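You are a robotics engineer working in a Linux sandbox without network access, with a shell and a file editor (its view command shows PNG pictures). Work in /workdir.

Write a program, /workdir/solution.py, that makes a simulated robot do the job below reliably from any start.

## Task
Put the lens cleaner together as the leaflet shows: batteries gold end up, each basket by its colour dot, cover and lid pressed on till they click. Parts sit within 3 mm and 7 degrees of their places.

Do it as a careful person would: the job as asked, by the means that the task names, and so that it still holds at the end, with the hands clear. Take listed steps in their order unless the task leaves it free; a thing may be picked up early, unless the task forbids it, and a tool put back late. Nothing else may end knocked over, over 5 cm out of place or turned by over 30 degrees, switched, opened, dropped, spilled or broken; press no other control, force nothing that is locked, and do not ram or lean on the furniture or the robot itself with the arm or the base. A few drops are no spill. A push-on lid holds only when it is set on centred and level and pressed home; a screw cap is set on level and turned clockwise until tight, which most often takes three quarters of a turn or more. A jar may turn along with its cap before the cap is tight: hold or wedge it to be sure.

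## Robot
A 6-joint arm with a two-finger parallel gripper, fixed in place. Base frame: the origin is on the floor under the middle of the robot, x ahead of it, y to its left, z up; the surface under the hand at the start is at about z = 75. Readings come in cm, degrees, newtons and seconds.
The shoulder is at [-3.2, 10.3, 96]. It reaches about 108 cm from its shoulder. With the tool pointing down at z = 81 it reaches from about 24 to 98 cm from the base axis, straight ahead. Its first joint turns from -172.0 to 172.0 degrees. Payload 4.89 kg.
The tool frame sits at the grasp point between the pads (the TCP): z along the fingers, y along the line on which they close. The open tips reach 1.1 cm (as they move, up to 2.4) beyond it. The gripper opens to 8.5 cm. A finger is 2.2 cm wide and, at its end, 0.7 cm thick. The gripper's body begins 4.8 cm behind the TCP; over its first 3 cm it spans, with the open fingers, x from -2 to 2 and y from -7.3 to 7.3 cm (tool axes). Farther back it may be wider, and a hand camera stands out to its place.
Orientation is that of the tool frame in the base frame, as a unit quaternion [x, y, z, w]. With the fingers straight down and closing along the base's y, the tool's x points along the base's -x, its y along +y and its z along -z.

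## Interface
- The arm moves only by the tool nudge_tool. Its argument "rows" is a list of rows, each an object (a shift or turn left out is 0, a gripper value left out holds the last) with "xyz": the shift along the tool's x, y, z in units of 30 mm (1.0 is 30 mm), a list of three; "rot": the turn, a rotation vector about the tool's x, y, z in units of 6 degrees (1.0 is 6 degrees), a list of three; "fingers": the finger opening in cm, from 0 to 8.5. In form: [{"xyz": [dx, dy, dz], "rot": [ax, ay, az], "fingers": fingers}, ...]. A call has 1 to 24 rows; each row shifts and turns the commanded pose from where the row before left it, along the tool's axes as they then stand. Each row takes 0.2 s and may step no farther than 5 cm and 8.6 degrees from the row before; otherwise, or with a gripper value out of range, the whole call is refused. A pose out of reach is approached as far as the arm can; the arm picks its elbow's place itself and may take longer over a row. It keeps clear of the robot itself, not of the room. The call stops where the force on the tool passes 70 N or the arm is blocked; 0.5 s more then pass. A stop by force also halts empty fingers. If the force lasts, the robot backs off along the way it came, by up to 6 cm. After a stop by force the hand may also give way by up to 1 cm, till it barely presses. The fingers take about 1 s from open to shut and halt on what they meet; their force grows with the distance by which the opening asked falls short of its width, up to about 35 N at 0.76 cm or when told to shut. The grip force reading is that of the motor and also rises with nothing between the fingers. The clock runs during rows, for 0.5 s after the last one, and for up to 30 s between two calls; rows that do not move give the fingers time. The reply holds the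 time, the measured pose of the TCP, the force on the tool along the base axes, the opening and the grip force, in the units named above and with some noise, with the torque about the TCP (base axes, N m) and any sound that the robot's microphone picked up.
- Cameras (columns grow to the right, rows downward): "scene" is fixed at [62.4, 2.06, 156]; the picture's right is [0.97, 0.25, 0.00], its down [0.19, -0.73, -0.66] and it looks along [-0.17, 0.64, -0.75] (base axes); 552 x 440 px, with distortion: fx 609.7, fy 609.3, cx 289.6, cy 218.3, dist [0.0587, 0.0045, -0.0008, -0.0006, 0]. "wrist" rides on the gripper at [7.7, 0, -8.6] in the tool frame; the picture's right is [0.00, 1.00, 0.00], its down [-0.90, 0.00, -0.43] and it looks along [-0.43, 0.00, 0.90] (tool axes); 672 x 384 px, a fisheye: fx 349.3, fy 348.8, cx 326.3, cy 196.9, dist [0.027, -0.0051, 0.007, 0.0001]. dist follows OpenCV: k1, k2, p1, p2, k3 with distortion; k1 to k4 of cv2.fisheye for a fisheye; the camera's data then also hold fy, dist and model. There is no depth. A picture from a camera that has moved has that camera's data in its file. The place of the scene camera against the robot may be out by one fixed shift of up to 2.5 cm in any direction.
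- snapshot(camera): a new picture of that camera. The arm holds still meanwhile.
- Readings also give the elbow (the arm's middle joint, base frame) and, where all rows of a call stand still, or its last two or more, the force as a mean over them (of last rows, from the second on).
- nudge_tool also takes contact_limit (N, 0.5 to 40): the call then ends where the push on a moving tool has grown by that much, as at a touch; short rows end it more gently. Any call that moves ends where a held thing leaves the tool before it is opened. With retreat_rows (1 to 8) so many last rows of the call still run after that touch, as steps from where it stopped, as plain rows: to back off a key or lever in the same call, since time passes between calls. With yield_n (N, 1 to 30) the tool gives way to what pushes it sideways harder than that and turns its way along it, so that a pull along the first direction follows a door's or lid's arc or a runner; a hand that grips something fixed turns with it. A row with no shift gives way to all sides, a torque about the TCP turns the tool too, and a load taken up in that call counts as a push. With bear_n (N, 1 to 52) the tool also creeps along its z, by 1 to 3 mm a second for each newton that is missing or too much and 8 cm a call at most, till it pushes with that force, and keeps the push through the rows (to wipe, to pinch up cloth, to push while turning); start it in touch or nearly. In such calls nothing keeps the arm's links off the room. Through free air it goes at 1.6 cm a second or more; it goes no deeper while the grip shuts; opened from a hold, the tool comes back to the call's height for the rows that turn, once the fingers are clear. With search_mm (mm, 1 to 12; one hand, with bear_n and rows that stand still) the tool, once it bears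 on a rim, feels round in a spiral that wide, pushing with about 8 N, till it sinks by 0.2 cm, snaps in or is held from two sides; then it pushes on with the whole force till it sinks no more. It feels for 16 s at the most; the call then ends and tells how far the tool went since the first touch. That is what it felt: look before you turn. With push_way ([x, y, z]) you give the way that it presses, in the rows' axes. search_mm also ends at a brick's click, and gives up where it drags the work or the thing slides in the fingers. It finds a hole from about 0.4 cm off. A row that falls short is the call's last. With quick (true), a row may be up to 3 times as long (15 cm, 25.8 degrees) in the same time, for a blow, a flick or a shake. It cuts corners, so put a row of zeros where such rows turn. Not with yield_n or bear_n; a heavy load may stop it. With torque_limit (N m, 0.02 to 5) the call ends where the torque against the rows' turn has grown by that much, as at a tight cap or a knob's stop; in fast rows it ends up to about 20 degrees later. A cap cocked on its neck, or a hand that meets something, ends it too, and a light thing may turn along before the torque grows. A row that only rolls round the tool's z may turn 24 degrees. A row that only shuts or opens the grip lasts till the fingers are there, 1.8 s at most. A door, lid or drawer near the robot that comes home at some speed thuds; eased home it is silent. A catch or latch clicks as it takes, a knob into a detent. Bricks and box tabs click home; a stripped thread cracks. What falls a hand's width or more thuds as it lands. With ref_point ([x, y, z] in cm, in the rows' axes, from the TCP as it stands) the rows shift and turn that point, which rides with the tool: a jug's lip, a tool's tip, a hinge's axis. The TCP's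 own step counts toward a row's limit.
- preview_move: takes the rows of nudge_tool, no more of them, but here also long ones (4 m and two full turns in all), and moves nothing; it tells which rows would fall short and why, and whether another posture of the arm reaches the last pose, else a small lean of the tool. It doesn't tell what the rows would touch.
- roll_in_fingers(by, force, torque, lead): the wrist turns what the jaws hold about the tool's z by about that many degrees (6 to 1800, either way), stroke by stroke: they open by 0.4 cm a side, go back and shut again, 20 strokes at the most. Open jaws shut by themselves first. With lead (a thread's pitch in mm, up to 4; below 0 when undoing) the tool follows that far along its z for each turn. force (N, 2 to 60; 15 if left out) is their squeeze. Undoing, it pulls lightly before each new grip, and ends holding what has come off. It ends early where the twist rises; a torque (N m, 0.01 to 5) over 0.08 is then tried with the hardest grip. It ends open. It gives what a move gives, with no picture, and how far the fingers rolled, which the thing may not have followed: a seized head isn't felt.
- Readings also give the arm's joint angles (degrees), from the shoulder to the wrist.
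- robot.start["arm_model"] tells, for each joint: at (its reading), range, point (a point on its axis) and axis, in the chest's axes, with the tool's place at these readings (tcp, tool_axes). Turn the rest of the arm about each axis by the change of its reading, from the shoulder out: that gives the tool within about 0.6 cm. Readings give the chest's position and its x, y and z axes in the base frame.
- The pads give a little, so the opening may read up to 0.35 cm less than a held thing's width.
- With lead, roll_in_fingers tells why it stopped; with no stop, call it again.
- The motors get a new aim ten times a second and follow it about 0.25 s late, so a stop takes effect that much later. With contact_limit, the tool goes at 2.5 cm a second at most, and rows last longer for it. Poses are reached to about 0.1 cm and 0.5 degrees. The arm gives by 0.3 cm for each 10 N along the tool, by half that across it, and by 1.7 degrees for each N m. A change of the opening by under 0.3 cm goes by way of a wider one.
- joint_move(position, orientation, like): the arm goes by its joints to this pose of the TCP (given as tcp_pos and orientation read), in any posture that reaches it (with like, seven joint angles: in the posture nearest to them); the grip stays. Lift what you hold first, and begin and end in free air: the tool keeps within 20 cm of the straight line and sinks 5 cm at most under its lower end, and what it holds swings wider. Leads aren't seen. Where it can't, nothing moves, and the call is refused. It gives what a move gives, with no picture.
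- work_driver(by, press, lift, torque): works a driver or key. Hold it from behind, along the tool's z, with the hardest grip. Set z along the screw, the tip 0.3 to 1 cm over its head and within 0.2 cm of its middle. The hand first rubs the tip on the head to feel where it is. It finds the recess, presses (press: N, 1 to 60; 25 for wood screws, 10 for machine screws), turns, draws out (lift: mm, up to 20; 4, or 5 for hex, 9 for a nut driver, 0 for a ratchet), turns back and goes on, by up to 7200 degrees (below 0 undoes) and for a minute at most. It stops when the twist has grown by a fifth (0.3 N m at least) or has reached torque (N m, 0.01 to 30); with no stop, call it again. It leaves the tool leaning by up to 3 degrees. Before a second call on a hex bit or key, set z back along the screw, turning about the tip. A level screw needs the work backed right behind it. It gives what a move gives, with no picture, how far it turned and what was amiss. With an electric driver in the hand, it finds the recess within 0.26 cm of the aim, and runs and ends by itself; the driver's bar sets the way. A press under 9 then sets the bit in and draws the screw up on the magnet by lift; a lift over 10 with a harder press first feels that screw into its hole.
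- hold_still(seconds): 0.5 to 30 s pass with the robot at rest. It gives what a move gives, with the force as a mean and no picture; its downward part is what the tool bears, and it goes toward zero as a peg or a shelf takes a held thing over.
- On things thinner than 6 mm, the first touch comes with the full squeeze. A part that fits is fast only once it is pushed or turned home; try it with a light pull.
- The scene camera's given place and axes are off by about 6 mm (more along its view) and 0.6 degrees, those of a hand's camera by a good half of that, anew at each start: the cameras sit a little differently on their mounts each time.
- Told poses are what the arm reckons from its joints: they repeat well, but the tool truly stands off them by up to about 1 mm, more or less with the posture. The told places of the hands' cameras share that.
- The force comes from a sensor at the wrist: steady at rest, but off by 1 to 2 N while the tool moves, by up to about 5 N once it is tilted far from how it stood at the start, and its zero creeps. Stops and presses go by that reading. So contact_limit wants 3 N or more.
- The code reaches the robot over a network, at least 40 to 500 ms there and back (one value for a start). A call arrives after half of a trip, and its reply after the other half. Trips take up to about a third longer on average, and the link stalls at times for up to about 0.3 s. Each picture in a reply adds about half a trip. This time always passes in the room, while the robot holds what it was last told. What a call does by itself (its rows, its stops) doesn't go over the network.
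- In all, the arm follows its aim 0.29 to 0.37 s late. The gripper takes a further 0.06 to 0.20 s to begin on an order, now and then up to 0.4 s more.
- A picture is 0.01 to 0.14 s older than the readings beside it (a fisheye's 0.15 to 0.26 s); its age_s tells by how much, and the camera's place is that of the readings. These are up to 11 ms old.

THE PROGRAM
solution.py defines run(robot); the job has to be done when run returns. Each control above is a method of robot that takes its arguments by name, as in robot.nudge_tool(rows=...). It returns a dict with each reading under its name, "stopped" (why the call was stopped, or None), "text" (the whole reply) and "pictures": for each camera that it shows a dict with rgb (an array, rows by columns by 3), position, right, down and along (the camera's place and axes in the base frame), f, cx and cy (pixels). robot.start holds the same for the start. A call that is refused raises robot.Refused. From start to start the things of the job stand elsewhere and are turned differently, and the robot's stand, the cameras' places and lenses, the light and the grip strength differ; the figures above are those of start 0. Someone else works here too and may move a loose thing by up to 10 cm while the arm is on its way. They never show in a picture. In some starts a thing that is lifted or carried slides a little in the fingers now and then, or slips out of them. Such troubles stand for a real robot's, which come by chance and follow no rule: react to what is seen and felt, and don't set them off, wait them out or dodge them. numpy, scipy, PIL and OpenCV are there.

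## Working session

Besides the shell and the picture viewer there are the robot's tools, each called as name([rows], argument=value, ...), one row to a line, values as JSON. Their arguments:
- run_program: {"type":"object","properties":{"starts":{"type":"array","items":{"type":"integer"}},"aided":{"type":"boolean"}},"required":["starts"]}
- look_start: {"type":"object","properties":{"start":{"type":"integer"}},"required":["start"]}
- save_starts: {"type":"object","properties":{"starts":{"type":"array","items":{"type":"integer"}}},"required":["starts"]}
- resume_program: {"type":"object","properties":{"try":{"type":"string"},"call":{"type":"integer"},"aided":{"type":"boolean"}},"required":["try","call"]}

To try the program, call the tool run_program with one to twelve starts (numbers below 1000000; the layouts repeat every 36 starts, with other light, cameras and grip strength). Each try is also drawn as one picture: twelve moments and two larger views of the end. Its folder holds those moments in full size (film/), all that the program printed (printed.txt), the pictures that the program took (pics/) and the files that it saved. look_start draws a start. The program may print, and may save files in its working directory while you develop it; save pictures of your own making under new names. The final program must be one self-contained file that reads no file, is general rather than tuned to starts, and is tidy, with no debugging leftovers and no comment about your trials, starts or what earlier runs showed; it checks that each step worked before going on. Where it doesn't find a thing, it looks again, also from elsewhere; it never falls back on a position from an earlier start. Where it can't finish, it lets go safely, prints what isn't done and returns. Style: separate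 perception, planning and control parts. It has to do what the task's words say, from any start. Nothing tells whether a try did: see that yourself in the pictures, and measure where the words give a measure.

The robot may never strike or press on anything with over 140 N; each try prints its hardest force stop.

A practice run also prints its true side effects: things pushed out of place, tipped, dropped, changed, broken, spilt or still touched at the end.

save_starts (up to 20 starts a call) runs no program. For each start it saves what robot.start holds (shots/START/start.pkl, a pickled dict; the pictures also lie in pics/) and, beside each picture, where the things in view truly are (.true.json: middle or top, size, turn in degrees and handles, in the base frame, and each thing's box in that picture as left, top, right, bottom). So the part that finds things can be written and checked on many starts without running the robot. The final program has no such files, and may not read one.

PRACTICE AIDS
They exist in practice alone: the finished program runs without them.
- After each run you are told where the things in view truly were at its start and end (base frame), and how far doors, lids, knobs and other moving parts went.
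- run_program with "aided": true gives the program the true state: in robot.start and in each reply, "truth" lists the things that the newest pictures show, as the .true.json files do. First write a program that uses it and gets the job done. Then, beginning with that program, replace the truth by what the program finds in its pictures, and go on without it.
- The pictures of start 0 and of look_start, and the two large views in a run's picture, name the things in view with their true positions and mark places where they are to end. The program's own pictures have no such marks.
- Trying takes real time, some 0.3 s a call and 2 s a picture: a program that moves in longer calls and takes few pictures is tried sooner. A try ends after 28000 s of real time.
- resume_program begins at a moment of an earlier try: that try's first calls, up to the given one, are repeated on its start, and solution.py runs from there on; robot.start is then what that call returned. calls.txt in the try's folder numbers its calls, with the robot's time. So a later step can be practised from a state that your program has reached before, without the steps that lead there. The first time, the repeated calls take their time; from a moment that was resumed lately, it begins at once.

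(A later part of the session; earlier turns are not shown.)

View /workdir/dev/a.png

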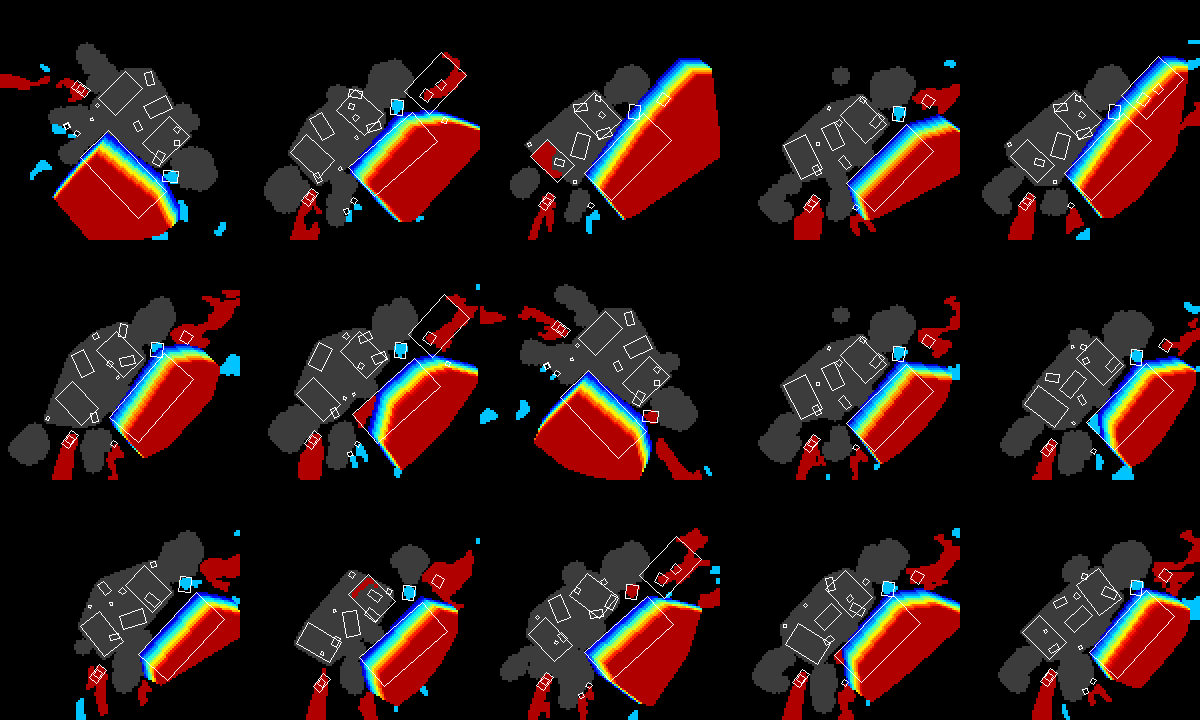

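```bash
cd /workdir && wc -l src/*.py && ls runs
```

```text
  136 src/00_geometry.py
  186 src/10_shapes.py
  160 src/20_views.py
  219 src/21_fit.py
  154 src/22_find.py
   71 src/23_ground.py
  136 src/24_scene.py
   82 src/30_body.py
  312 src/31_plan.py
   75 src/40_arm.py
  279 src/41_task.py
 1810 total
002_start1
004_start0
005_start0
006_start1
006_start10
006_start13
006_start14
006_start20
006_start23
006_start29
006_start33
006_start35
006_start4
006_start6
006_start7
007_start33
008_start0
008_start1
008_start14
008_start6
```

```bash
cd /workdir && cat src/00_geometry.py src/10_shapes.py src/20_views.py
```

```text
"""Puts the lens cleaner together: batteries, cover, tank, baskets, lid.

Lengths are in cm and angles in degrees; a pose is a 4 x 4 matrix.
The file has five parts: geometry, shapes, perception, planning and control.
"""
import itertools
from contextlib import suppress
from dataclasses import dataclass, field, replace
from functools import cached_property, lru_cache, partial

import cv2
import numpy as np
from scipy import ndimage
from scipy.spatial.transform import Rotation

# =============================================================================
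# Geometry
# =============================================================================

X, Y, Z = np.eye(3)


def pose(rotation=np.eye(3), position=(0, 0, 0)):
    result = np.eye(4)
    result[:3, :3], result[:3, 3] = rotation, position
    return result


def inverse(frame):
    return pose(frame[:3, :3].T, -frame[:3, :3].T @ frame[:3, 3])


def apply(frame, points):
    return np.asarray(points) @ frame[:3, :3].T + frame[:3, 3]


def shifted(frame, by):
    return pose(frame[:3, :3], frame[:3, 3] + by)


def turn(vector):
    """Rotation matrix of a rotation vector."""
    return Rotation.from_rotvec(vector, degrees=True).as_matrix()


def turn_vector(rotation):
    return Rotation.from_matrix(rotation).as_rotvec(degrees=True)


def stepped(frame, step):
    """The pose shifted by step[:3] and turned about its own origin by step[3:]."""
    return pose(turn(step[3:]) @ frame[:3, :3], frame[:3, 3] + step[:3])


def step_between(start, end):
    return np.r_[end[:3, 3] - start[:3, 3], turn_vector(end[:3, :3] @ start[:3, :3].T)]


def norm(vectors):
    return np.sqrt(np.einsum("...i,...i", vectors, vectors))


def unit(vectors):
    return vectors / (norm(vectors)[..., None] + 1e-12)


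def angle(first, second):
    return np.degrees(np.arccos(np.clip(unit(first) @ unit(second), -1, 1)))


def turn_onto(source, target):
    """The smallest rotation that takes one direction onto another."""
    return turn(unit(np.cross(source, target)) * angle(source, target))


def heading(vector):
    return np.degrees(np.arctan2(vector[1], vector[0]))


def wrapped(degrees):
    return (degrees + 180) % 360 - 180


@dataclass(frozen=True)
class Prism:
    """An upright prism over a rounded rectangle; a cylinder where radius = half_x = half_y."""
    half_x: float
    half_y: float
    radius: float
    bottom: float
    top: float
    x: float = 0.0
    y: float = 0.0

    @cached_property
    def middle(self):
        return np.array([self.x, self.y, (self.bottom + self.top) / 2])

    @cached_property
    def half(self):
        return np.array([self.half_x, self.half_y, (self.top - self.bottom) / 2])

    @property
    def is_round(self):
        return self.half_x == self.half_y == self.radius

    def ring(self, height, spacing):
        """Points round the prism at one height, and their outward normals."""
        def spread(length):
            count = max(1, round(length / spacing)) if length > 1e-6 else 0
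            return (np.arange(count) + 0.5) / max(count, 1)

        corners = np.array([[1, 1, 0], [-1, 1, 0], [-1, -1, 0], [1, -1, 0]]) * (self.half - self.radius)
        core, bearings = [], []
        for quarter, (corner, following) in enumerate(zip(corners, np.roll(corners, -1, axis=0))):
            for share in spread(self.radius * np.pi / 2):
                core.append(corner)
                bearings.append((quarter + share) * np.pi / 2)
            for share in spread(norm(following - corner)):
                core.append(corner + share * (following - corner))
                bearings.append((quarter + 1) * np.pi / 2)
        normals = np.outer(np.cos(bearings), X) + np.outer(np.sin(bearings), Y)
        return np.array(core) + self.radius * normals + [self.x, self.y, height], normals

    def distance(self, points):
        """Signed distance of points from the surface."""
        out = np.abs(points - self.middle) - self.half
        a, b, up = out[..., 0] + self.radius, out[..., 1] + self.radius, out[..., 2]
        side = np.hypot(a.clip(0), b.clip(0)) + np.maximum(a, b).clip(max=0) - self.radius
        return np.hypot(side.clip(0), up.clip(0)) + np.maximum(side, up).clip(max=0)


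def cylinder(radius, bottom, top, x=0.0, y=0.0):
    return Prism(radius, radius, radius, bottom, top, x, y)


# =============================================================================
# Shapes of the kit and of the hand
# =============================================================================

TABLE_Z = 75.0


@dataclass(eq=False)
class Shape:
    """A rigid thing, with its z axis up as it stands in the finished cleaner."""
    name: str
    colour: str
    solids: list
    hollows: list = field(default_factory=list)   # (prism, +1 if open upward or -1 if downward)
    dots: list = field(default_factory=list)      # (prism, colour), painted on the top
    band: tuple = None                            # (height where it begins, colour), round the side
    spacing: float = 0.3

    @property
    def body(self):
        return self.solids[0]

    @property
    def is_round(self):
        return self.body.is_round

    @cached_property
    def edges(self):
        """Samples of the sharp edges: place, tangent, both faces' normals, side height, hollow, raised, wall."""
        rings = []

        def add(prism, height, cap, outer=False, hollow=-1, wall=np.inf):
            points, normals = prism.ring(height, min(self.spacing, prism.half_x * 0.6))
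            first = np.tile(cap * Z, (len(points), 1)) if cap else normals
            rings.append(np.column_stack([
                points, np.cross(Z, normals), first, normals if outer else first,
                np.tile([outer * 2 * prism.half[2], hollow, prism in self.solids[1:], wall], (len(points), 1))]))

        for solid in self.solids:
            add(solid, solid.top, 1, outer=True)
            add(solid, solid.bottom, -1, outer=True)
        for index, (hollow, way) in enumerate(self.hollows):
            floor, mouth = (hollow.bottom, hollow.top)[::way]
            if hollow.is_round:   # too deep and dark for its floor to show
                add(hollow, mouth, way)
            else:
                add(hollow, mouth, way, wall=(self.body.half - np.abs(hollow.middle) - hollow.half)[:2].min())
                add(hollow, floor, way, hollow=index)
        for dot, _ in self.dots:
            add(dot, dot.top, 1)
        if self.band:
            add(self.body, self.band[0], 0)
        return np.vstack(rings)

    @cached_property
    def contours(self):
        return [solid.ring(0.0, 0.1)[0] for solid in self.solids]

    @cached_property
    def paint(self):
        """Samples of the surface: places, normals and the colour that each should show."""
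        body = self.body
        heights = body.middle[2] + body.half[2] * np.array([-0.75, -0.4, 0.0, 0.55, 0.75])
        patches = [body.ring(height, 2.5 * self.spacing) for height in heights]
        for (height, way), scale in itertools.product([(body.top, 1), (body.bottom, -1)], [0.85, 0.65, 0.3]):
            points = body.ring(height, 2.5 * self.spacing / scale)[0] * [scale, scale, 1]
            if not self.band:
                patches.append((points, np.tile(way * Z, (len(points), 1))))
        points, normals = map(np.vstack, zip(*patches))
        colours = np.full(len(points), self.colour, dtype=object)
        if self.band:
            colours[points[:, 2] > self.band[0]] = self.band[1]
        return points, normals, colours

    @cached_property
    def hull(self):
        """Points all over the outside of the body, for keeping it clear of other things."""
        heights = np.linspace(self.body.bottom, self.body.top, 4)
        return np.vstack([self.body.ring(height, 0.7)[0] for height in heights])


DECK_Z, POCKET_X, HOLDER_X, HOLE_Y, WELL_X = 2.8, -2.12, 3.77, 0.95, 1.5

HOUSING = Shape(
    "housing", "white",
    [Prism(6.1, 3.5, 0.72, 0.22, DECK_Z), Prism(1.1, 2.05, 0.3, DECK_Z, 4.0, HOLDER_X)],
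    hollows=[(Prism(3.25, 1.85, 0.0, 2.0, DECK_Z, POCKET_X), 1)]
    + [(cylinder(0.78, 0.6, 4.0, HOLDER_X, y), 1) for y in (-HOLE_Y, HOLE_Y)],
    dots=[(cylinder(0.4, DECK_Z, DECK_Z, POCKET_X - WELL_X, -2.7), "red"),
          (cylinder(0.4, DECK_Z, DECK_Z, POCKET_X + WELL_X, -2.7), "blue")],
    spacing=0.45)
BATTERY = Shape("battery", "green", [cylinder(0.7, -2.5, 2.38)], band=(0.95, "gold"), spacing=0.22)
COVER = Shape("battery cover", "slate", [Prism(1.4, 2.35, 0.42, -1.575, 1.575)],
              hollows=[(Prism(1.17, 2.12, 0.2, -1.575, 1.375), -1)])
TANK = Shape("rinsing tank", "mint", [Prism(3.2, 1.8, 0.4, -1.2, 1.2)],
             hollows=[(cylinder(1.32, -0.9, 1.2, x), 1) for x in (-WELL_X, WELL_X)])
LID = Shape("tank lid", "teal", [Prism(3.45, 2.05, 0.42, -0.825, 0.825)],
            hollows=[(Prism(3.25, 1.85, 0.2, -0.825, 0.625), -1)])
BASKETS = {colour: Shape(colour + " basket", colour, [cylinder(1.24, -1.4, 1.4)],
                         hollows=[(cylinder(1.05, -1.2, 1.4), 1)], spacing=0.25)
           for colour in ("red", "blue")}
SLOTS_Z = -0.7   # a basket's wall is slotted at this height and plain at the opposite one
BOARDS = [Shape("wide board", "wood", [Prism(7.0, 9.5, 0.0, -0.4, 0.4)], spacing=0.9),
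          Shape("ringed board", "wood", [Prism(6.0, 9.5, 0.0, -0.4, 0.4)]
                + [cylinder(1.17, 0.4, 1.4, x, -5.0) for x in (-2.78, 2.78)],
                hollows=[(cylinder(0.77, 0.4, 1.4, x, -5.0), 1) for x in (-2.78, 2.78)], spacing=0.9)]


@dataclass(frozen=True, eq=False)
class Seat:
    """Where a part belongs, in the housing's frame."""
    shape: Shape
    place: tuple
    entry: float           # how far above its seat the part meets the first rim
    drop: float = 0.0      # how far above its seat it may be let go
    clicks: bool = False


BATTERY_SEATS = [Seat(BATTERY, (HOLDER_X, y, 3.1), entry=3.4, drop=1.8) for y in (-HOLE_Y, HOLE_Y)]
STEPS = [BATTERY_SEATS,   # in the leaflet's order; within a step the order is free
         [Seat(COVER, (HOLDER_X, 0, 4.375), entry=2.8, clicks=True)],
         [Seat(TANK, (POCKET_X, 0, 3.2), entry=0.8)],
         [Seat(BASKETS[colour], (dot.x, 0, 3.85), entry=1.95, drop=0.9) for dot, colour in HOUSING.dots],
         [Seat(LID, (POCKET_X, 0, 4.7), entry=1.4, clicks=True)]]
PARTS = [seat.shape for step in STEPS for seat in step]


def housing_with(seats):
    """The housing's shape with what shows of the parts on these seats."""
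    solids = list(HOUSING.solids)
    for seat in seats:
        (x, y, z), body = seat.place, seat.shape.body
        around = [solid.top for solid in solids if solid.half_x > body.half_x and abs(solid.x - x) < solid.half_x]
        solids.append(replace(body, x=x, y=y, bottom=max(z + body.bottom, *around), top=z + body.top))
    return replace(HOUSING, solids=solids)


FULL_OPENING = 8.5


def tip_reach(opening):
    """How far the finger tips stand beyond the TCP; the linkage swings them out as they close."""
    return np.sqrt(5.75 ** 2 - (3.7 - (FULL_OPENING - opening) / 2) ** 2) - 3.3


def finger_boxes(opening):
    """Pads, finger backs and linkages in the tool frame."""
    tip, inner = tip_reach(opening), opening / 2
    spans = [(1.1, inner, inner + 0.72, tip - 3.75, tip),
             (0.9, inner + 0.7, inner + 1.5, tip - 4.5, tip - 1.0),
             (1.45, inner + 0.1, inner + 3.4, tip - 5.6, tip - 3.75),
             (2.0, inner + 0.1, min(inner + 5.4, 7.3), -7.8, tip - 5.6)]
    return [Prism(half_x, (far - near) / 2, 0.0, back, front, 0.0, side * (near + far) / 2)
            for half_x, near, far, back, front in spans for side in (-1, 1)]


def finger_strips(opening):
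    """Edge samples (places, tangents) of the light strip on each finger, in the tool frame."""
    along, across = np.linspace(-3.45, -0.6, 12), np.linspace(0.27, 0.55, 5)
    samples = [(y, z, Z) for y in (0.16, 0.67) for z in along] + [(y, -3.695, Y) for y in across]
    samples += [(y, -0.3, Y) for y in across[::2]]
    points = [(1.1, side * (opening / 2 + y), tip_reach(opening) + z) for side in (-1, 1) for y, z, _ in samples]
    return np.array(points), np.array([tangent for _, _, tangent in samples] * 2)


@dataclass(eq=False)
class Thing:
    shape: Shape
    pose: np.ndarray

    @property
    def position(self):
        return self.pose[:3, 3]

    @property
    def lowest(self):
        return apply(self.pose, self.shape.hull)[:, 2].min()

    def moved(self, frame):
        return Thing(self.shape, frame @ self.pose)

    def distance(self, points):
        local = apply(inverse(self.pose), points)
        return np.min([solid.distance(local) for solid in self.shape.solids], axis=0)


# =============================================================================
# Perception: pictures
# =============================================================================

# Ranges of hue, of saturation, and of brightness over the picture's median brightness.
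SURE_COLOURS = {
    "red": ((345, 375), (0.5, 1.0), (0.25, 9)),
    "blue": ((208, 245), (0.48, 1.0), (0.25, 9)),
    "green": ((90, 165), (0.4, 1.0), (0.2, 9)),
    "mint": ((140, 202), (0.2, 0.57), (0.4, 9)),
    "teal": ((155, 205), (0.52, 1.0), (0.3, 9)),
    "slate": ((200, 260), (0.12, 0.52), (0.3, 1.7)),
    "white": ((195, 270), (0.03, 0.36), (1.3, 9)),
    "wood": ((10, 70), (0.04, 0.42), (0.95, 2.3)),
    "table": ((12, 80), (0.3, 1.0), (0.0, 1.6)),
}
POSSIBLE_COLOURS = {
    "red": ((335, 380), (0.35, 1.0), (0.1, 9)),
    "blue": ((205, 255), (0.38, 1.0), (0.1, 9)),
    "green": ((80, 175), (0.28, 1.0), (0.1, 9)),
    "gold": ((28, 65), (0.3, 1.0), (0.4, 9)),
    "mint": ((100, 207), (0.1, 0.7), (0.2, 9)),
    "teal": ((130, 210), (0.25, 1.0), (0.1, 9)),
    "slate": ((75, 370), (0.0, 0.58), (0.1, 2.2)),
    "white": ((0, 360), (0.0, 0.38), (0.55, 9)),
    "wood": ((0, 360), (0.0, 0.45), (0.7, 9)),
}


def told_pose(picture):
    axes = np.column_stack([picture["right"], picture["down"], picture["along"]])
    return pose(Rotation.from_matrix(axes).as_matrix(), picture["position"])


class Mount:
    """How the hand camera sits: its told place on the tool, and its true place against the told one."""

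    def __init__(self):
        self.samples = []
        self.correction = np.eye(4)

    def tool_at(self, picture, measured_tool):
        """The tool's pose at the moment of a picture; the first pictures teach the camera's told place."""
        if len(self.samples) < 7:
            self.samples.append(inverse(measured_tool) @ told_pose(picture))
        first = self.samples[0]
        on_tool = stepped(first, np.mean([step_between(first, sample) for sample in self.samples], axis=0))
        return told_pose(picture) @ inverse(on_tool)


class View:
    """One picture with its camera, and for the hand camera the state of the hand."""

    def __init__(self, picture, mount=None, tool=None, opening=None, load=None):
        self.rgb = np.asarray(picture["rgb"], np.float32) / 255
        self.told = told_pose(picture)
        self.focal = np.array([picture["f"], picture.get("fy", picture["f"])])
        self.centre = np.array([picture["cx"], picture["cy"]])
        self.distortion = np.asarray(picture.get("dist", np.zeros(5)), float)
        self.fisheye = picture.get("model") == "fisheye"
        self.mount, self.tool, self.opening, self.load = mount or Mount(), tool, opening, load
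        self.masks = {}

    @property
    def camera(self):
        return self.told @ self.mount.correction

    @property
    def eye(self):
        return self.camera[:3, 3]

    def project(self, points):
        local = apply(inverse(self.camera), points)
        k = self.distortion
        if self.fisheye:
            off_axis = np.hypot(local[..., 0], local[..., 1]) + 1e-9
            theta = np.arctan2(off_axis, local[..., 2])
            t = theta * theta
            scale = theta * (1 + t * (k[0] + t * (k[1] + t * (k[2] + t * k[3])))) / off_axis
        else:
            depth = local[..., 2].clip(1e-3)
            t = (local[..., 0] ** 2 + local[..., 1] ** 2) / depth ** 2
            scale = (1 + t * (k[0] + t * k[1])) / depth
        return local[..., :2] * scale[..., None] * self.focal + self.centre

    def inside(self, pixels, border=2):
        height, width = self.rgb.shape[:2]
        u, v = pixels[..., 0], pixels[..., 1]
        return (u >= border) & (v >= border) & (u < width - 1 - border) & (v < height - 1 - border)

    @cached_property
    def light(self):
        """Values about proportional to the light, in which blur leaves an edge where it is."""
        return cv2.GaussianBlur(self.rgb ** 1.8, (0, 0), 0.6)

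    @cached_property
    def hsv(self):
        hue, saturation, value = cv2.split(cv2.cvtColor(cv2.GaussianBlur(self.rgb, (0, 0), 0.8), cv2.COLOR_RGB2HSV))
        return hue, saturation, value / max(np.median(value), 0.05)

    def mask(self, ranges):
        if ranges not in self.masks:
            (first, last), (palest, richest), (darkest, brightest) = ranges
            hue, saturation, value = self.hsv
            self.masks[ranges] = (((hue - first) % 360 <= last - first) & (saturation >= palest)
                                  & (saturation <= richest) & (value >= darkest) & (value <= brightest))
        return self.masks[ranges]

    @cached_property
    def pale(self):
        """Pixels of light, colourless things, and the glints on clear ones."""
        _, saturation, value = self.hsv
        glints = cv2.morphologyEx(value, cv2.MORPH_TOPHAT, np.ones((9, 9)))
        return (saturation < 0.36) & ((value > 1.25) | (glints > 0.2))

    @cached_property
    def hand(self):
        """The boxes of the fingers, and of a load that is to be overlooked, as (pose, prism)."""
        load = [self.load.moved(self.tool)] if self.load else []
        return [(self.tool, box) for box in finger_boxes(self.opening)] + boxes_of(load)

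    def silhouette(self, boxes, margin):
        """The pixels that these (pose, prism) cover, each grown by a margin."""
        covered = np.zeros(self.rgb.shape[:2], np.uint8)
        lattice = np.array(list(itertools.product(np.linspace(-1, 1, 5), repeat=3)))
        for frame, box in boxes:
            pixels = self.project(apply(frame, box.middle + lattice * (box.half + margin)))
            cv2.fillConvexPoly(covered, cv2.convexHull(pixels.round().astype(np.int32)), 1)
        return covered > 0

    def hidden(self, points, boxes, margin=0.1):
        """Which points lie behind one of these (pose, prism)."""
        if not boxes:
            return np.zeros(len(points), bool)
        axes = np.array([frame[:3, :3] for frame, _ in boxes])
        middles = np.array([apply(frame, box.middle) for frame, box in boxes])
        halves = np.array([box.half + margin for _, box in boxes])[:, None]
        origins = (self.eye - middles)[:, None] @ axes
        rays = (points - self.eye) @ axes + 1e-9
        near, far = (-halves - origins) / rays, (halves - origins) / rays
        enter, leave = np.minimum(near, far).max(axis=2), np.maximum(near, far).min(axis=2)
        return ((enter < leave) & (enter < 1) & (leave > 0)).any(axis=0)


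def lookup(image, pixels):
    """Values of an image at the nearest pixels."""
    columns = np.rint(pixels[..., 0]).astype(int).clip(0, image.shape[1] - 1)
    rows = np.rint(pixels[..., 1]).astype(int).clip(0, image.shape[0] - 1)
    return image[rows, columns]


def interpolate(image, pixels):
    """Values of an image at a two-dimensional array of places between pixels."""
    return cv2.remap(image, pixels.astype(np.float32), None, cv2.INTER_CUBIC, borderMode=cv2.BORDER_REPLICATE)


def boxes_of(things):
    return [(thing.pose, solid) for thing in things for solid in thing.shape.solids]
```

```bash
cd /workdir && cat src/21_fit.py src/22_find.py
```

```text
# =============================================================================
# Perception: fitting shapes to the edges in pictures
# =============================================================================

COARSE, NEAR, FINE = (12, 7, 4, 2.5), (7, 4, 2.5), (3, 2.5)   # search lengths in pixels, pass by pass
EDGE_NOISE = 0.8                                               # pixels


@dataclass
class Matches:
    """For each sample of a model's edges, the picture's edges that lie near it."""
    points: np.ndarray
    gains: np.ndarray       # pixels across the edge for each cm that the point moves
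    offsets: np.ndarray     # pixels from the sample to each candidate edge
    strengths: np.ndarray   # 0 to 1 for each candidate edge

    def jacobian(self, origin):
        return np.hstack([self.gains, np.radians(np.cross(self.points - origin, self.gains))])

    @property
    def hits(self):
        return (self.strengths * np.exp(-0.5 * np.square(self.offsets / 0.9))).max(axis=1)

    @staticmethod
    def joined(several):
        return Matches(*(np.vstack([getattr(one, name) for one in several])
                         for name in ("points", "gains", "offsets", "strengths")))


def visible_edges(view, thing, screens):
    """Places and tangents of the edge samples that a view should show, and which form the outline."""
    shape = thing.shape
    eye = apply(inverse(thing.pose), view.eye)
    points, tangents, cap, side = (shape.edges[:, column:column + 3] for column in (0, 3, 6, 9))
    side_height, hollow_index, raised, wall = shape.edges[:, 12:].T
    sight = unit(eye - points)
    cap_facing, side_facing = (cap * sight).sum(axis=1), (side * sight).sum(axis=1)
    pixels_per_cm = view.focal[0] / norm(eye)
    outline = (side_height > 0) & (cap_facing * side_facing < 0)
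    crease = (np.minimum(side_facing * side_height, cap_facing * 2 * shape.body.half[:2].min()) * pixels_per_cm > 3)
    shown = np.where(side_height > 0, outline | crease, (cap_facing > 0.35) & (wall * pixels_per_cm > 3.3))
    for index, (hollow, _) in enumerate(shape.hollows):
        floor = hollow_index == index
        at_mouth = points[floor] + sight[floor] * (2 * hollow.half[2] / np.abs(sight[floor, 2:]).clip(1e-3))
        at_mouth[:, 2] = hollow.middle[2]
        shown[floor] &= hollow.distance(at_mouth) < -min(3 / pixels_per_cm, 0.9 * hollow.half[2])
    groups = [(points[shown], tangents[shown], (outline & (raised == 0))[shown])]
    for solid, contour in zip(shape.solids, shape.contours):
        toward, rays = (solid.middle - eye)[:2], (contour - eye)[:, :2]
        if solid.distance(np.r_[eye[:2], solid.middle[2]]) > 0.5:
            bearings = np.arctan2(rays @ [-toward[1], toward[0]], rays @ toward)
            count = max(1, round(2 * solid.half[2] / shape.spacing * norm(toward) / norm(eye)))
            heights = solid.bottom + 2 * solid.half[2] * (np.arange(count) + 0.5) / count
            groups += [(contour[extreme] + np.outer(heights, Z), np.tile(Z, (count, 1)),
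                        np.full(count, solid is shape.body)) for extreme in (bearings.argmin(), bearings.argmax())]
    local, tangents, outline = map(np.concatenate, zip(*groups))
    points = apply(thing.pose, local)
    clear = view.inside(view.project(points), 4) & ~view.hidden(points, view.hand + screens)
    for solid in shape.solids[1:]:
        clear &= (np.abs(solid.distance(local)) < 0.02) | ~view.hidden(points, [(thing.pose, solid)])
    return points[clear], tangents[clear] @ thing.pose[:3, :3].T, outline[clear]


def match_edges(view, points, tangents, reach, favour=None):
    """Looks across each sample for the picture's four best edges within reach."""
    if not len(points):
        return Matches(*(np.zeros((0, columns)) for columns in (3, 3, 4, 4)))
    probes = view.project(points + 0.01 * np.vstack([np.zeros(3), np.eye(3)])[:, None])
    pixels, derivative = probes[0], (probes[1:] - probes[0]) / 0.01
    along = unit(np.einsum("kni,nk->ni", derivative, tangents))
    across = along[:, ::-1] * [1, -1]
    steps = np.arange(-reach - 1.5, reach + 1.6, 0.5)
    lines = pixels[:, None] + steps[:, None] * across[:, None]
    profile = sum(interpolate(view.light, lines + side * along[:, None]) for side in (-0.7, 0.7)) / 2
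    slope = norm(profile[:, 4:] + profile[:, 3:-1] - profile[:, 1:-3] - profile[:, :-4]) / 3
    before, here, after = slope[:, :-2], slope[:, 1:-1], slope[:, 2:]
    contrast = here / (profile[:, 3:-3].mean(axis=2) + 0.01) ** 0.7
    strengths = ((here >= before) & (here > after)) * contrast ** 2 / (contrast ** 2 + 0.04 ** 2)
    offsets = steps[3:-3] + (0.25 * (before - after) / (before - 2 * here + after).clip(max=-1e-9)).clip(-0.3, 0.3)
    if favour:
        strengths = strengths * favour(lines[:, 3:-3], across)
    best = np.argsort(-strengths, axis=1)[:, :4]
    return Matches(points, np.einsum("kni,ni->nk", derivative, across),
                   np.take_along_axis(offsets, best, 1), np.take_along_axis(strengths, best, 1))


def match_thing(view, thing, screens, reach):
    """Matches a thing's edges; a wide search favours outlines with its colour on the inner side only."""
    points, tangents, outline = visible_edges(view, thing, screens)

    def favour(lines, across):
        own = view.mask(POSSIBLE_COLOURS[thing.shape.colour])
        away = lines[:, lines.shape[1] // 2] - view.project(apply(thing.pose, thing.shape.body.middle))
        outward = 2.5 * (across * np.sign((away * across).sum(axis=1, keepdims=True)))[:, None]
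        border = lookup(own, lines - outward) & ~lookup(own, lines + outward)
        return np.where(outline[:, None], np.where(border, 1.0, 0.3), 0.5)

    return match_edges(view, points, tangents, reach, favour if reach > 3.5 else None)


def solve_matches(matches, jacobian, reach, slack, drift):
    """The step that lays the samples on edges, held to a prior that lies at -drift with spread slack."""
    step = np.zeros(jacobian.shape[1])
    stiffness = np.diag(np.asarray(slack, float) ** -2) if np.ndim(slack) == 1 else np.linalg.inv(slack @ slack.T)
    for spread in np.geomspace(max(0.6 * reach, 1.0), max(0.2 * reach, 0.6), 6):
        misses = matches.offsets - (jacobian @ step)[:, None]
        shares = matches.strengths ** 2 * np.exp(-0.5 * np.square(misses / spread))
        shares /= shares.sum(axis=1, keepdims=True) + 0.12
        trust = 1 / max(spread, EDGE_NOISE) ** 2
        normal = trust * (jacobian.T * shares.sum(axis=1)) @ jacobian + stiffness
        step += np.linalg.solve(normal, trust * jacobian.T @ (shares * misses).sum(axis=1) - stiffness @ (drift + step))
    return step


def fit(views, thing, screens, slack, passes=COARSE, prior=None):
    """The thing moved so that its edges lie on those of the pictures."""
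    prior = thing.pose if prior is None else prior
    for reach in passes:
        matches = Matches.joined([match_thing(view, thing, screens, reach) for view in views])
        step = solve_matches(matches, matches.jacobian(thing.position), reach, slack, step_between(prior, thing.pose))
        thing = Thing(thing.shape, stepped(thing.pose, step))
    return thing


@dataclass
class Evidence:
    """How well pictures bear out a thing at a pose."""
    edges: float     # share of its edge samples that lie on an edge
    colour: float    # share of its surface that has the right colour
    samples: int

    @property
    def score(self):
        return self.edges * min(1.0, self.colour + 0.15) * self.samples / (self.samples + 4)

    @property
    def weight(self):
        """Grows with each edge found and falls with each one missed: compares poses with unlike edges."""
        return (self.edges - 0.33 - 0.5 * (1 - self.colour)) * self.samples

    @property
    def convincing(self):
        return self.score > 0.56


def evidence(views, thing, screens):
    hits = np.concatenate([match_thing(view, thing, screens, 2).hits for view in views])
    local, normals, colours = thing.shape.paint
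    points, normals = apply(thing.pose, local), normals @ thing.pose[:3, :3].T
    seen, right = np.zeros((2, len(points)))
    screens = screens + boxes_of([thing])[1:]
    for view in views:
        pixels = view.project(points)
        facing = (normals * unit(view.eye - points)).sum(axis=1)
        weights = facing * (facing > 0.25) * view.inside(pixels) * ~view.hidden(points, view.hand + screens)
        seen += weights
        for colour in set(colours):
            right += weights * (colours == colour) * lookup(view.mask(POSSIBLE_COLOURS[colour]), pixels)
    return Evidence(hits.sum() / max(len(hits), 1), (right.sum() + 1.2) / (seen.sum() + 1.5), len(hits))


def slot_contrast(views, basket, screens):
    """Above zero where a basket's slots are at the end that its pose puts them."""
    ripple = {SLOTS_Z: [], -SLOTS_Z: []}
    for view, height in itertools.product(views, ripple):
        local, normals = basket.shape.body.ring(height, 0.07)
        points = apply(basket.pose, local)
        pixels = view.project(points)
        shown = (normals @ basket.pose[:3, :3].T * unit(view.eye - points)).sum(axis=1) > 0.45
        shown &= view.inside(pixels) & ~view.hidden(points, view.hand + screens, 0.3)
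        shade = np.log(interpolate(view.rgb, pixels[None])[0].max(axis=1).clip(0) + 0.05)
        ripple[height] += list(np.abs(shade - ndimage.uniform_filter1d(shade, 7, mode="wrap"))[shown])
    if min(map(len, ripple.values())) < 12:
        return 0.0
    return float(np.log((np.mean(ripple[SLOTS_Z]) + 1e-3) / (np.mean(ripple[-SLOTS_Z]) + 1e-3)))


def seek_fingers(mount, views):
    """Shifts the mount to where the fingers' light strips are found in pictures with one opening."""
    view = views[0]
    shade = np.log(np.mean([one.rgb.mean(axis=2) for one in views], axis=0) + 0.05)
    points, tangents = finger_strips(view.opening)
    middles = np.repeat(points.reshape(2, -1, 3).mean(axis=1), len(points) // 2, axis=0)
    inward = 0.07 * unit((middles - points) * (1 - tangents))
    shift = np.zeros(3)
    for count, step, blur in ((12, 0.09, 2.0), (5, 0.03, 0.8)):
        grid = np.arange(-count, count + 1) * step
        shifts = shift + np.array(list(itertools.product(grid, grid, 2 * grid)))
        image = cv2.GaussianBlur(shade, (0, 0), blur)
        moved = (shifts - mount.correction[:3, 3]) @ view.told[:3, :3].T
        light, dark = (lookup(image, view.project(apply(view.tool, points + side * inward) - moved[:, None]))
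                       for side in (1, -1))
        shift = shifts[(light - dark).clip(-0.3, 0.3).sum(axis=1).argmax()]
    mount.correction[:3, 3] = shift


def calibrate(mount, views, things):
    """Corrects the mount so that the fingers, and things seen from several places, fit every picture."""
    for reach in FINE + FINE:
        several, blocks = [], []
        for view in views:
            points, tangents = finger_strips(view.opening)
            found = [match_edges(view, apply(view.tool, points), tangents @ view.tool[:3, :3].T, reach)]
            found += [match_thing(view, thing, boxes_of(set(things) - {thing}), reach) for thing in things]
            for index, matches in enumerate(found):
                block = np.zeros((len(matches.points), 6 * len(found)))
                block[:, :6] = -matches.jacobian(view.eye) @ np.kron(np.eye(2), view.told[:3, :3])
                if index:
                    block[:, 6 * index:6 * index + 6] = matches.jacobian(things[index - 1].position)
                several.append(matches)
                blocks.append(block)
        slack = np.r_[[1.0] * 3, [0.5 if things else 0.1] * 3, np.tile([1, 1, 1, 5, 5, 5], len(things))]
        drift = np.r_[step_between(np.eye(4), mount.correction), np.zeros(6 * len(things))]
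        steps = solve_matches(Matches.joined(several), np.vstack(blocks), reach, slack, drift).reshape(-1, 6)
        mount.correction = stepped(mount.correction, steps[0])
        for thing, step in zip(things, steps[1:]):
            thing.pose = stepped(thing.pose, step)


# =============================================================================
# Perception: finding things
# =============================================================================

LOOSE = (2.0, 2.0, 0.7, 15, 15, 30)       # how far a first guess may be off: x, y, z and three turns
LEVEL = (2.0, 2.0, 0.3, 0.3, 0.3, 30)     # the same for what stands flat on the table


def work_centre(view):
    """A rough middle of the coloured parts in the fixed camera's picture, or None."""
    places = []
    for colour in ("red", "blue", "green", "mint", "teal"):
        count, labels, stats, middles = cv2.connectedComponentsWithStats(view.mask(SURE_COLOURS[colour]).astype(np.uint8))
        for label in range(1, count):
            ray = view.camera[:3, :3] @ np.r_[(middles[label] - view.centre) / view.focal, 1]
            depth = (TABLE_Z + 2 - view.eye[2]) / min(ray[2], -1e-3)
            place, area = view.eye + depth * ray, stats[label, cv2.CC_STAT_AREA] * (depth / view.focal[0]) ** 2
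            if (8 if colour in ("mint", "teal") else 1.2) < area < 60 and norm(place[:2]) < 110:
                gap = ndimage.distance_transform_edt(labels != label)
                printed = np.median(view.hsv[2][(gap > 3) & (gap < 11)]) > 1.45
                if not printed:
                    places.append(place[:2])
    return np.median(places, axis=0) if len(places) >= 2 else None


class Votes:
    """A lattice over the table that tells where all pictures agree on a colour."""
    STEP = 0.5

    def __init__(self, views, centre, radius):
        across = np.arange(-radius, radius, self.STEP)
        self.points = np.stack(np.meshgrid(centre[0] + across, centre[1] + across,
                                           TABLE_Z + np.arange(0.7, 6.0, 0.7), indexing="ij"), axis=-1)
        self.views, self.pixels, self.shown = views, [], []
        for view in views:
            pixels = view.project(self.points)
            self.shown.append(view.inside(pixels) & ~lookup(view.silhouette(view.hand, 0.15), pixels))
            self.pixels.append(lookup(np.arange(view.hsv[0].size, dtype=np.int32).reshape(view.hsv[0].shape), pixels))
        self.witnesses = np.sum(self.shown, axis=0)

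    def clouds(self, shape, known, most):
        """Clusters of lattice points with the shape's colour that no known thing explains, best first."""
        agreeing = sum(shown & view.mask(SURE_COLOURS[shape.colour]).ravel()[pixels]
                       for view, pixels, shown in zip(self.views, self.pixels, self.shown))
        filled = (agreeing >= 2) & (agreeing >= 0.66 * self.witnesses)
        if shape in BOARDS:
            filled[:, :, 1:] = False
        for thing in known:
            if thing.shape not in BOARDS or shape in BOARDS:
                filled[filled] = thing.distance(self.points[filled]) > (1.2 if thing.shape.colour == shape.colour else 0.3)
        weights = filled * np.square(agreeing / (self.witnesses + 0.5))
        size, ground = norm(shape.body.half), self.points[:, :, 0, :2]
        blur = 0.45 * size / self.STEP
        for _ in range(most):
            mass = weights.sum(axis=2).clip(max=2.5)
            density = ndimage.gaussian_filter(mass, blur) - ndimage.gaussian_filter(mass, 2 * blur)
            near = norm(ground - ground[np.unravel_index(density.argmax(), density.shape)]) < size + 0.5
            cloud = self.points[near][weights[near] > 0]
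            if len(cloud) < 5:
                return
            weights[near] = 0
            yield cloud


def guesses(shape, cloud):
    """Resting poses of a shape that could account for a cloud of its colour."""
    middle = cloud.mean(axis=0)
    lengthwise = heading(np.linalg.eigh(np.cov(cloud[:, :2].T))[1][:, 1])
    if shape.name == HOUSING.name:
        return [pose(turn(Z * (lengthwise + by)), [*middle[:2], TABLE_Z]) for by in (0, 180, 25, 205, -25, 155)]
    if shape in BOARDS:
        return [pose(turn(Z * (lengthwise + by)), [*middle[:2], TABLE_Z + 0.4]) for by in (90, 270, 75, 285)]
    if shape.is_round:
        bearings = (0, 180) if shape.band else (0, 45, 90, 135)
        rotations = [np.eye(3)] + [turn(Z * (lengthwise + by)) @ turn(Y * 90) for by in bearings]
    else:
        rotations = []
        for face in (np.eye(3), turn(X * 90), turn(Y * 90)):
            extent = np.abs(face) @ shape.body.half
            rotations += [turn(Z * (lengthwise + 90 * (extent[1] > extent[0]) + by)) @ face for by in (0, -35, 35)]
    poses = []
    for rotation in rotations:
        resting = TABLE_Z + 0.4 + np.abs(rotation[2]) @ shape.body.half
        centre = middle + (0.7 * rotation[:, 2] if shape.band else 0)
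        heights = [resting] + [resting + DECK_Z - 0.4] * bool(cloud[:, 2].min() > TABLE_Z + 2.4)
        poses += [pose(rotation, [*centre[:2], height]) for height in heights]
    return poses


def variations(thing):
    """Poses a little to each side of a fit that may have caught only some of the edges."""
    steps = list(np.diag([*np.minimum(0.35 * thing.shape.body.half, 1.6), 20, 20, 15]))
    steps = steps if thing.shape in PARTS else steps[:2] + steps[5:]
    return [thing.pose @ stepped(np.eye(4), sign * step) for step in steps for sign in (-1, 1)]


def right_way_round(views, thing, screens):
    """The thing, or the same thing turned end for end, whichever the pictures favour."""
    flipped = Thing(thing.shape, thing.pose @ pose(turn(X * 180)))
    if thing.shape in BASKETS.values():
        lead = slot_contrast(views, thing, screens) + 0.3 * thing.pose[2, 2]
        lead += (evidence(views, thing, screens).weight - evidence(views, flipped, screens).weight) / 30
    else:
        flipped = fit(views, flipped, screens, LOOSE, FINE)
        lead = evidence(views, thing, screens).weight - evidence(views, flipped, screens).weight + 5 * thing.pose[2, 2]
    return thing if lead >= 0 else flipped


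def rests(thing, known):
    """Whether a pose is one in which a thing could lie on the table, a board or a known thing."""
    height, hull = thing.lowest - TABLE_Z, apply(thing.pose, thing.shape.hull)
    return -0.6 < height and (height < 1.4 or any(other.distance(hull).min() < 0.5 for other in known))


def identify(views, shape, cloud, known):
    """The best fit of a shape to a cloud of its colour, as (evidence, thing); None if there is none."""
    middle = cloud.mean(axis=0)
    views = [view for view in views if view.inside(view.project(middle), 0 if shape in BOARDS else 8)]
    views = sorted(views, key=lambda view: norm(view.eye - middle) + 50 * view.hidden(middle[None], view.hand)[0])[:4]
    if len(views) < 2:
        return None
    screens = boxes_of([thing for thing in known if thing.shape not in BOARDS and norm(thing.position - middle) < 18])
    slack = LOOSE if shape in PARTS else LEVEL

    def score(thing):
        return evidence(views, thing, screens).score * rests(thing, known)

    def best_of(starts):
        rough = sorted((fit(views, Thing(shape, start), screens, slack, COARSE[:3]) for start in starts), key=score)
        fine = [fit(views, thing, screens, slack, NEAR) for thing in rough[-2:]]
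        return max((right_way_round(views, thing, screens) if shape in PARTS else thing for thing in fine), key=score)

    best = best_of(guesses(shape, cloud))
    if 0.35 < score(best) < 0.72:
        best = max(best, best_of(variations(best)), key=score)
    return (evidence(views, best, screens), best) if rests(best, known) else None


def find(votes, shapes, known):
    """The things of these shapes that the pictures show beside the known ones."""
    found = []
    for shape in shapes:
        options = []
        for cloud in votes.clouds(shape, known + found, 12):
            option = identify(votes.views, shape, cloud, known + found)
            if option and option[0].convincing:
                options.append(option)
                if option[0].score > 0.8:
                    break
        if options:
            found.append(max(options, key=lambda option: option[0].score)[1])
    return found
```

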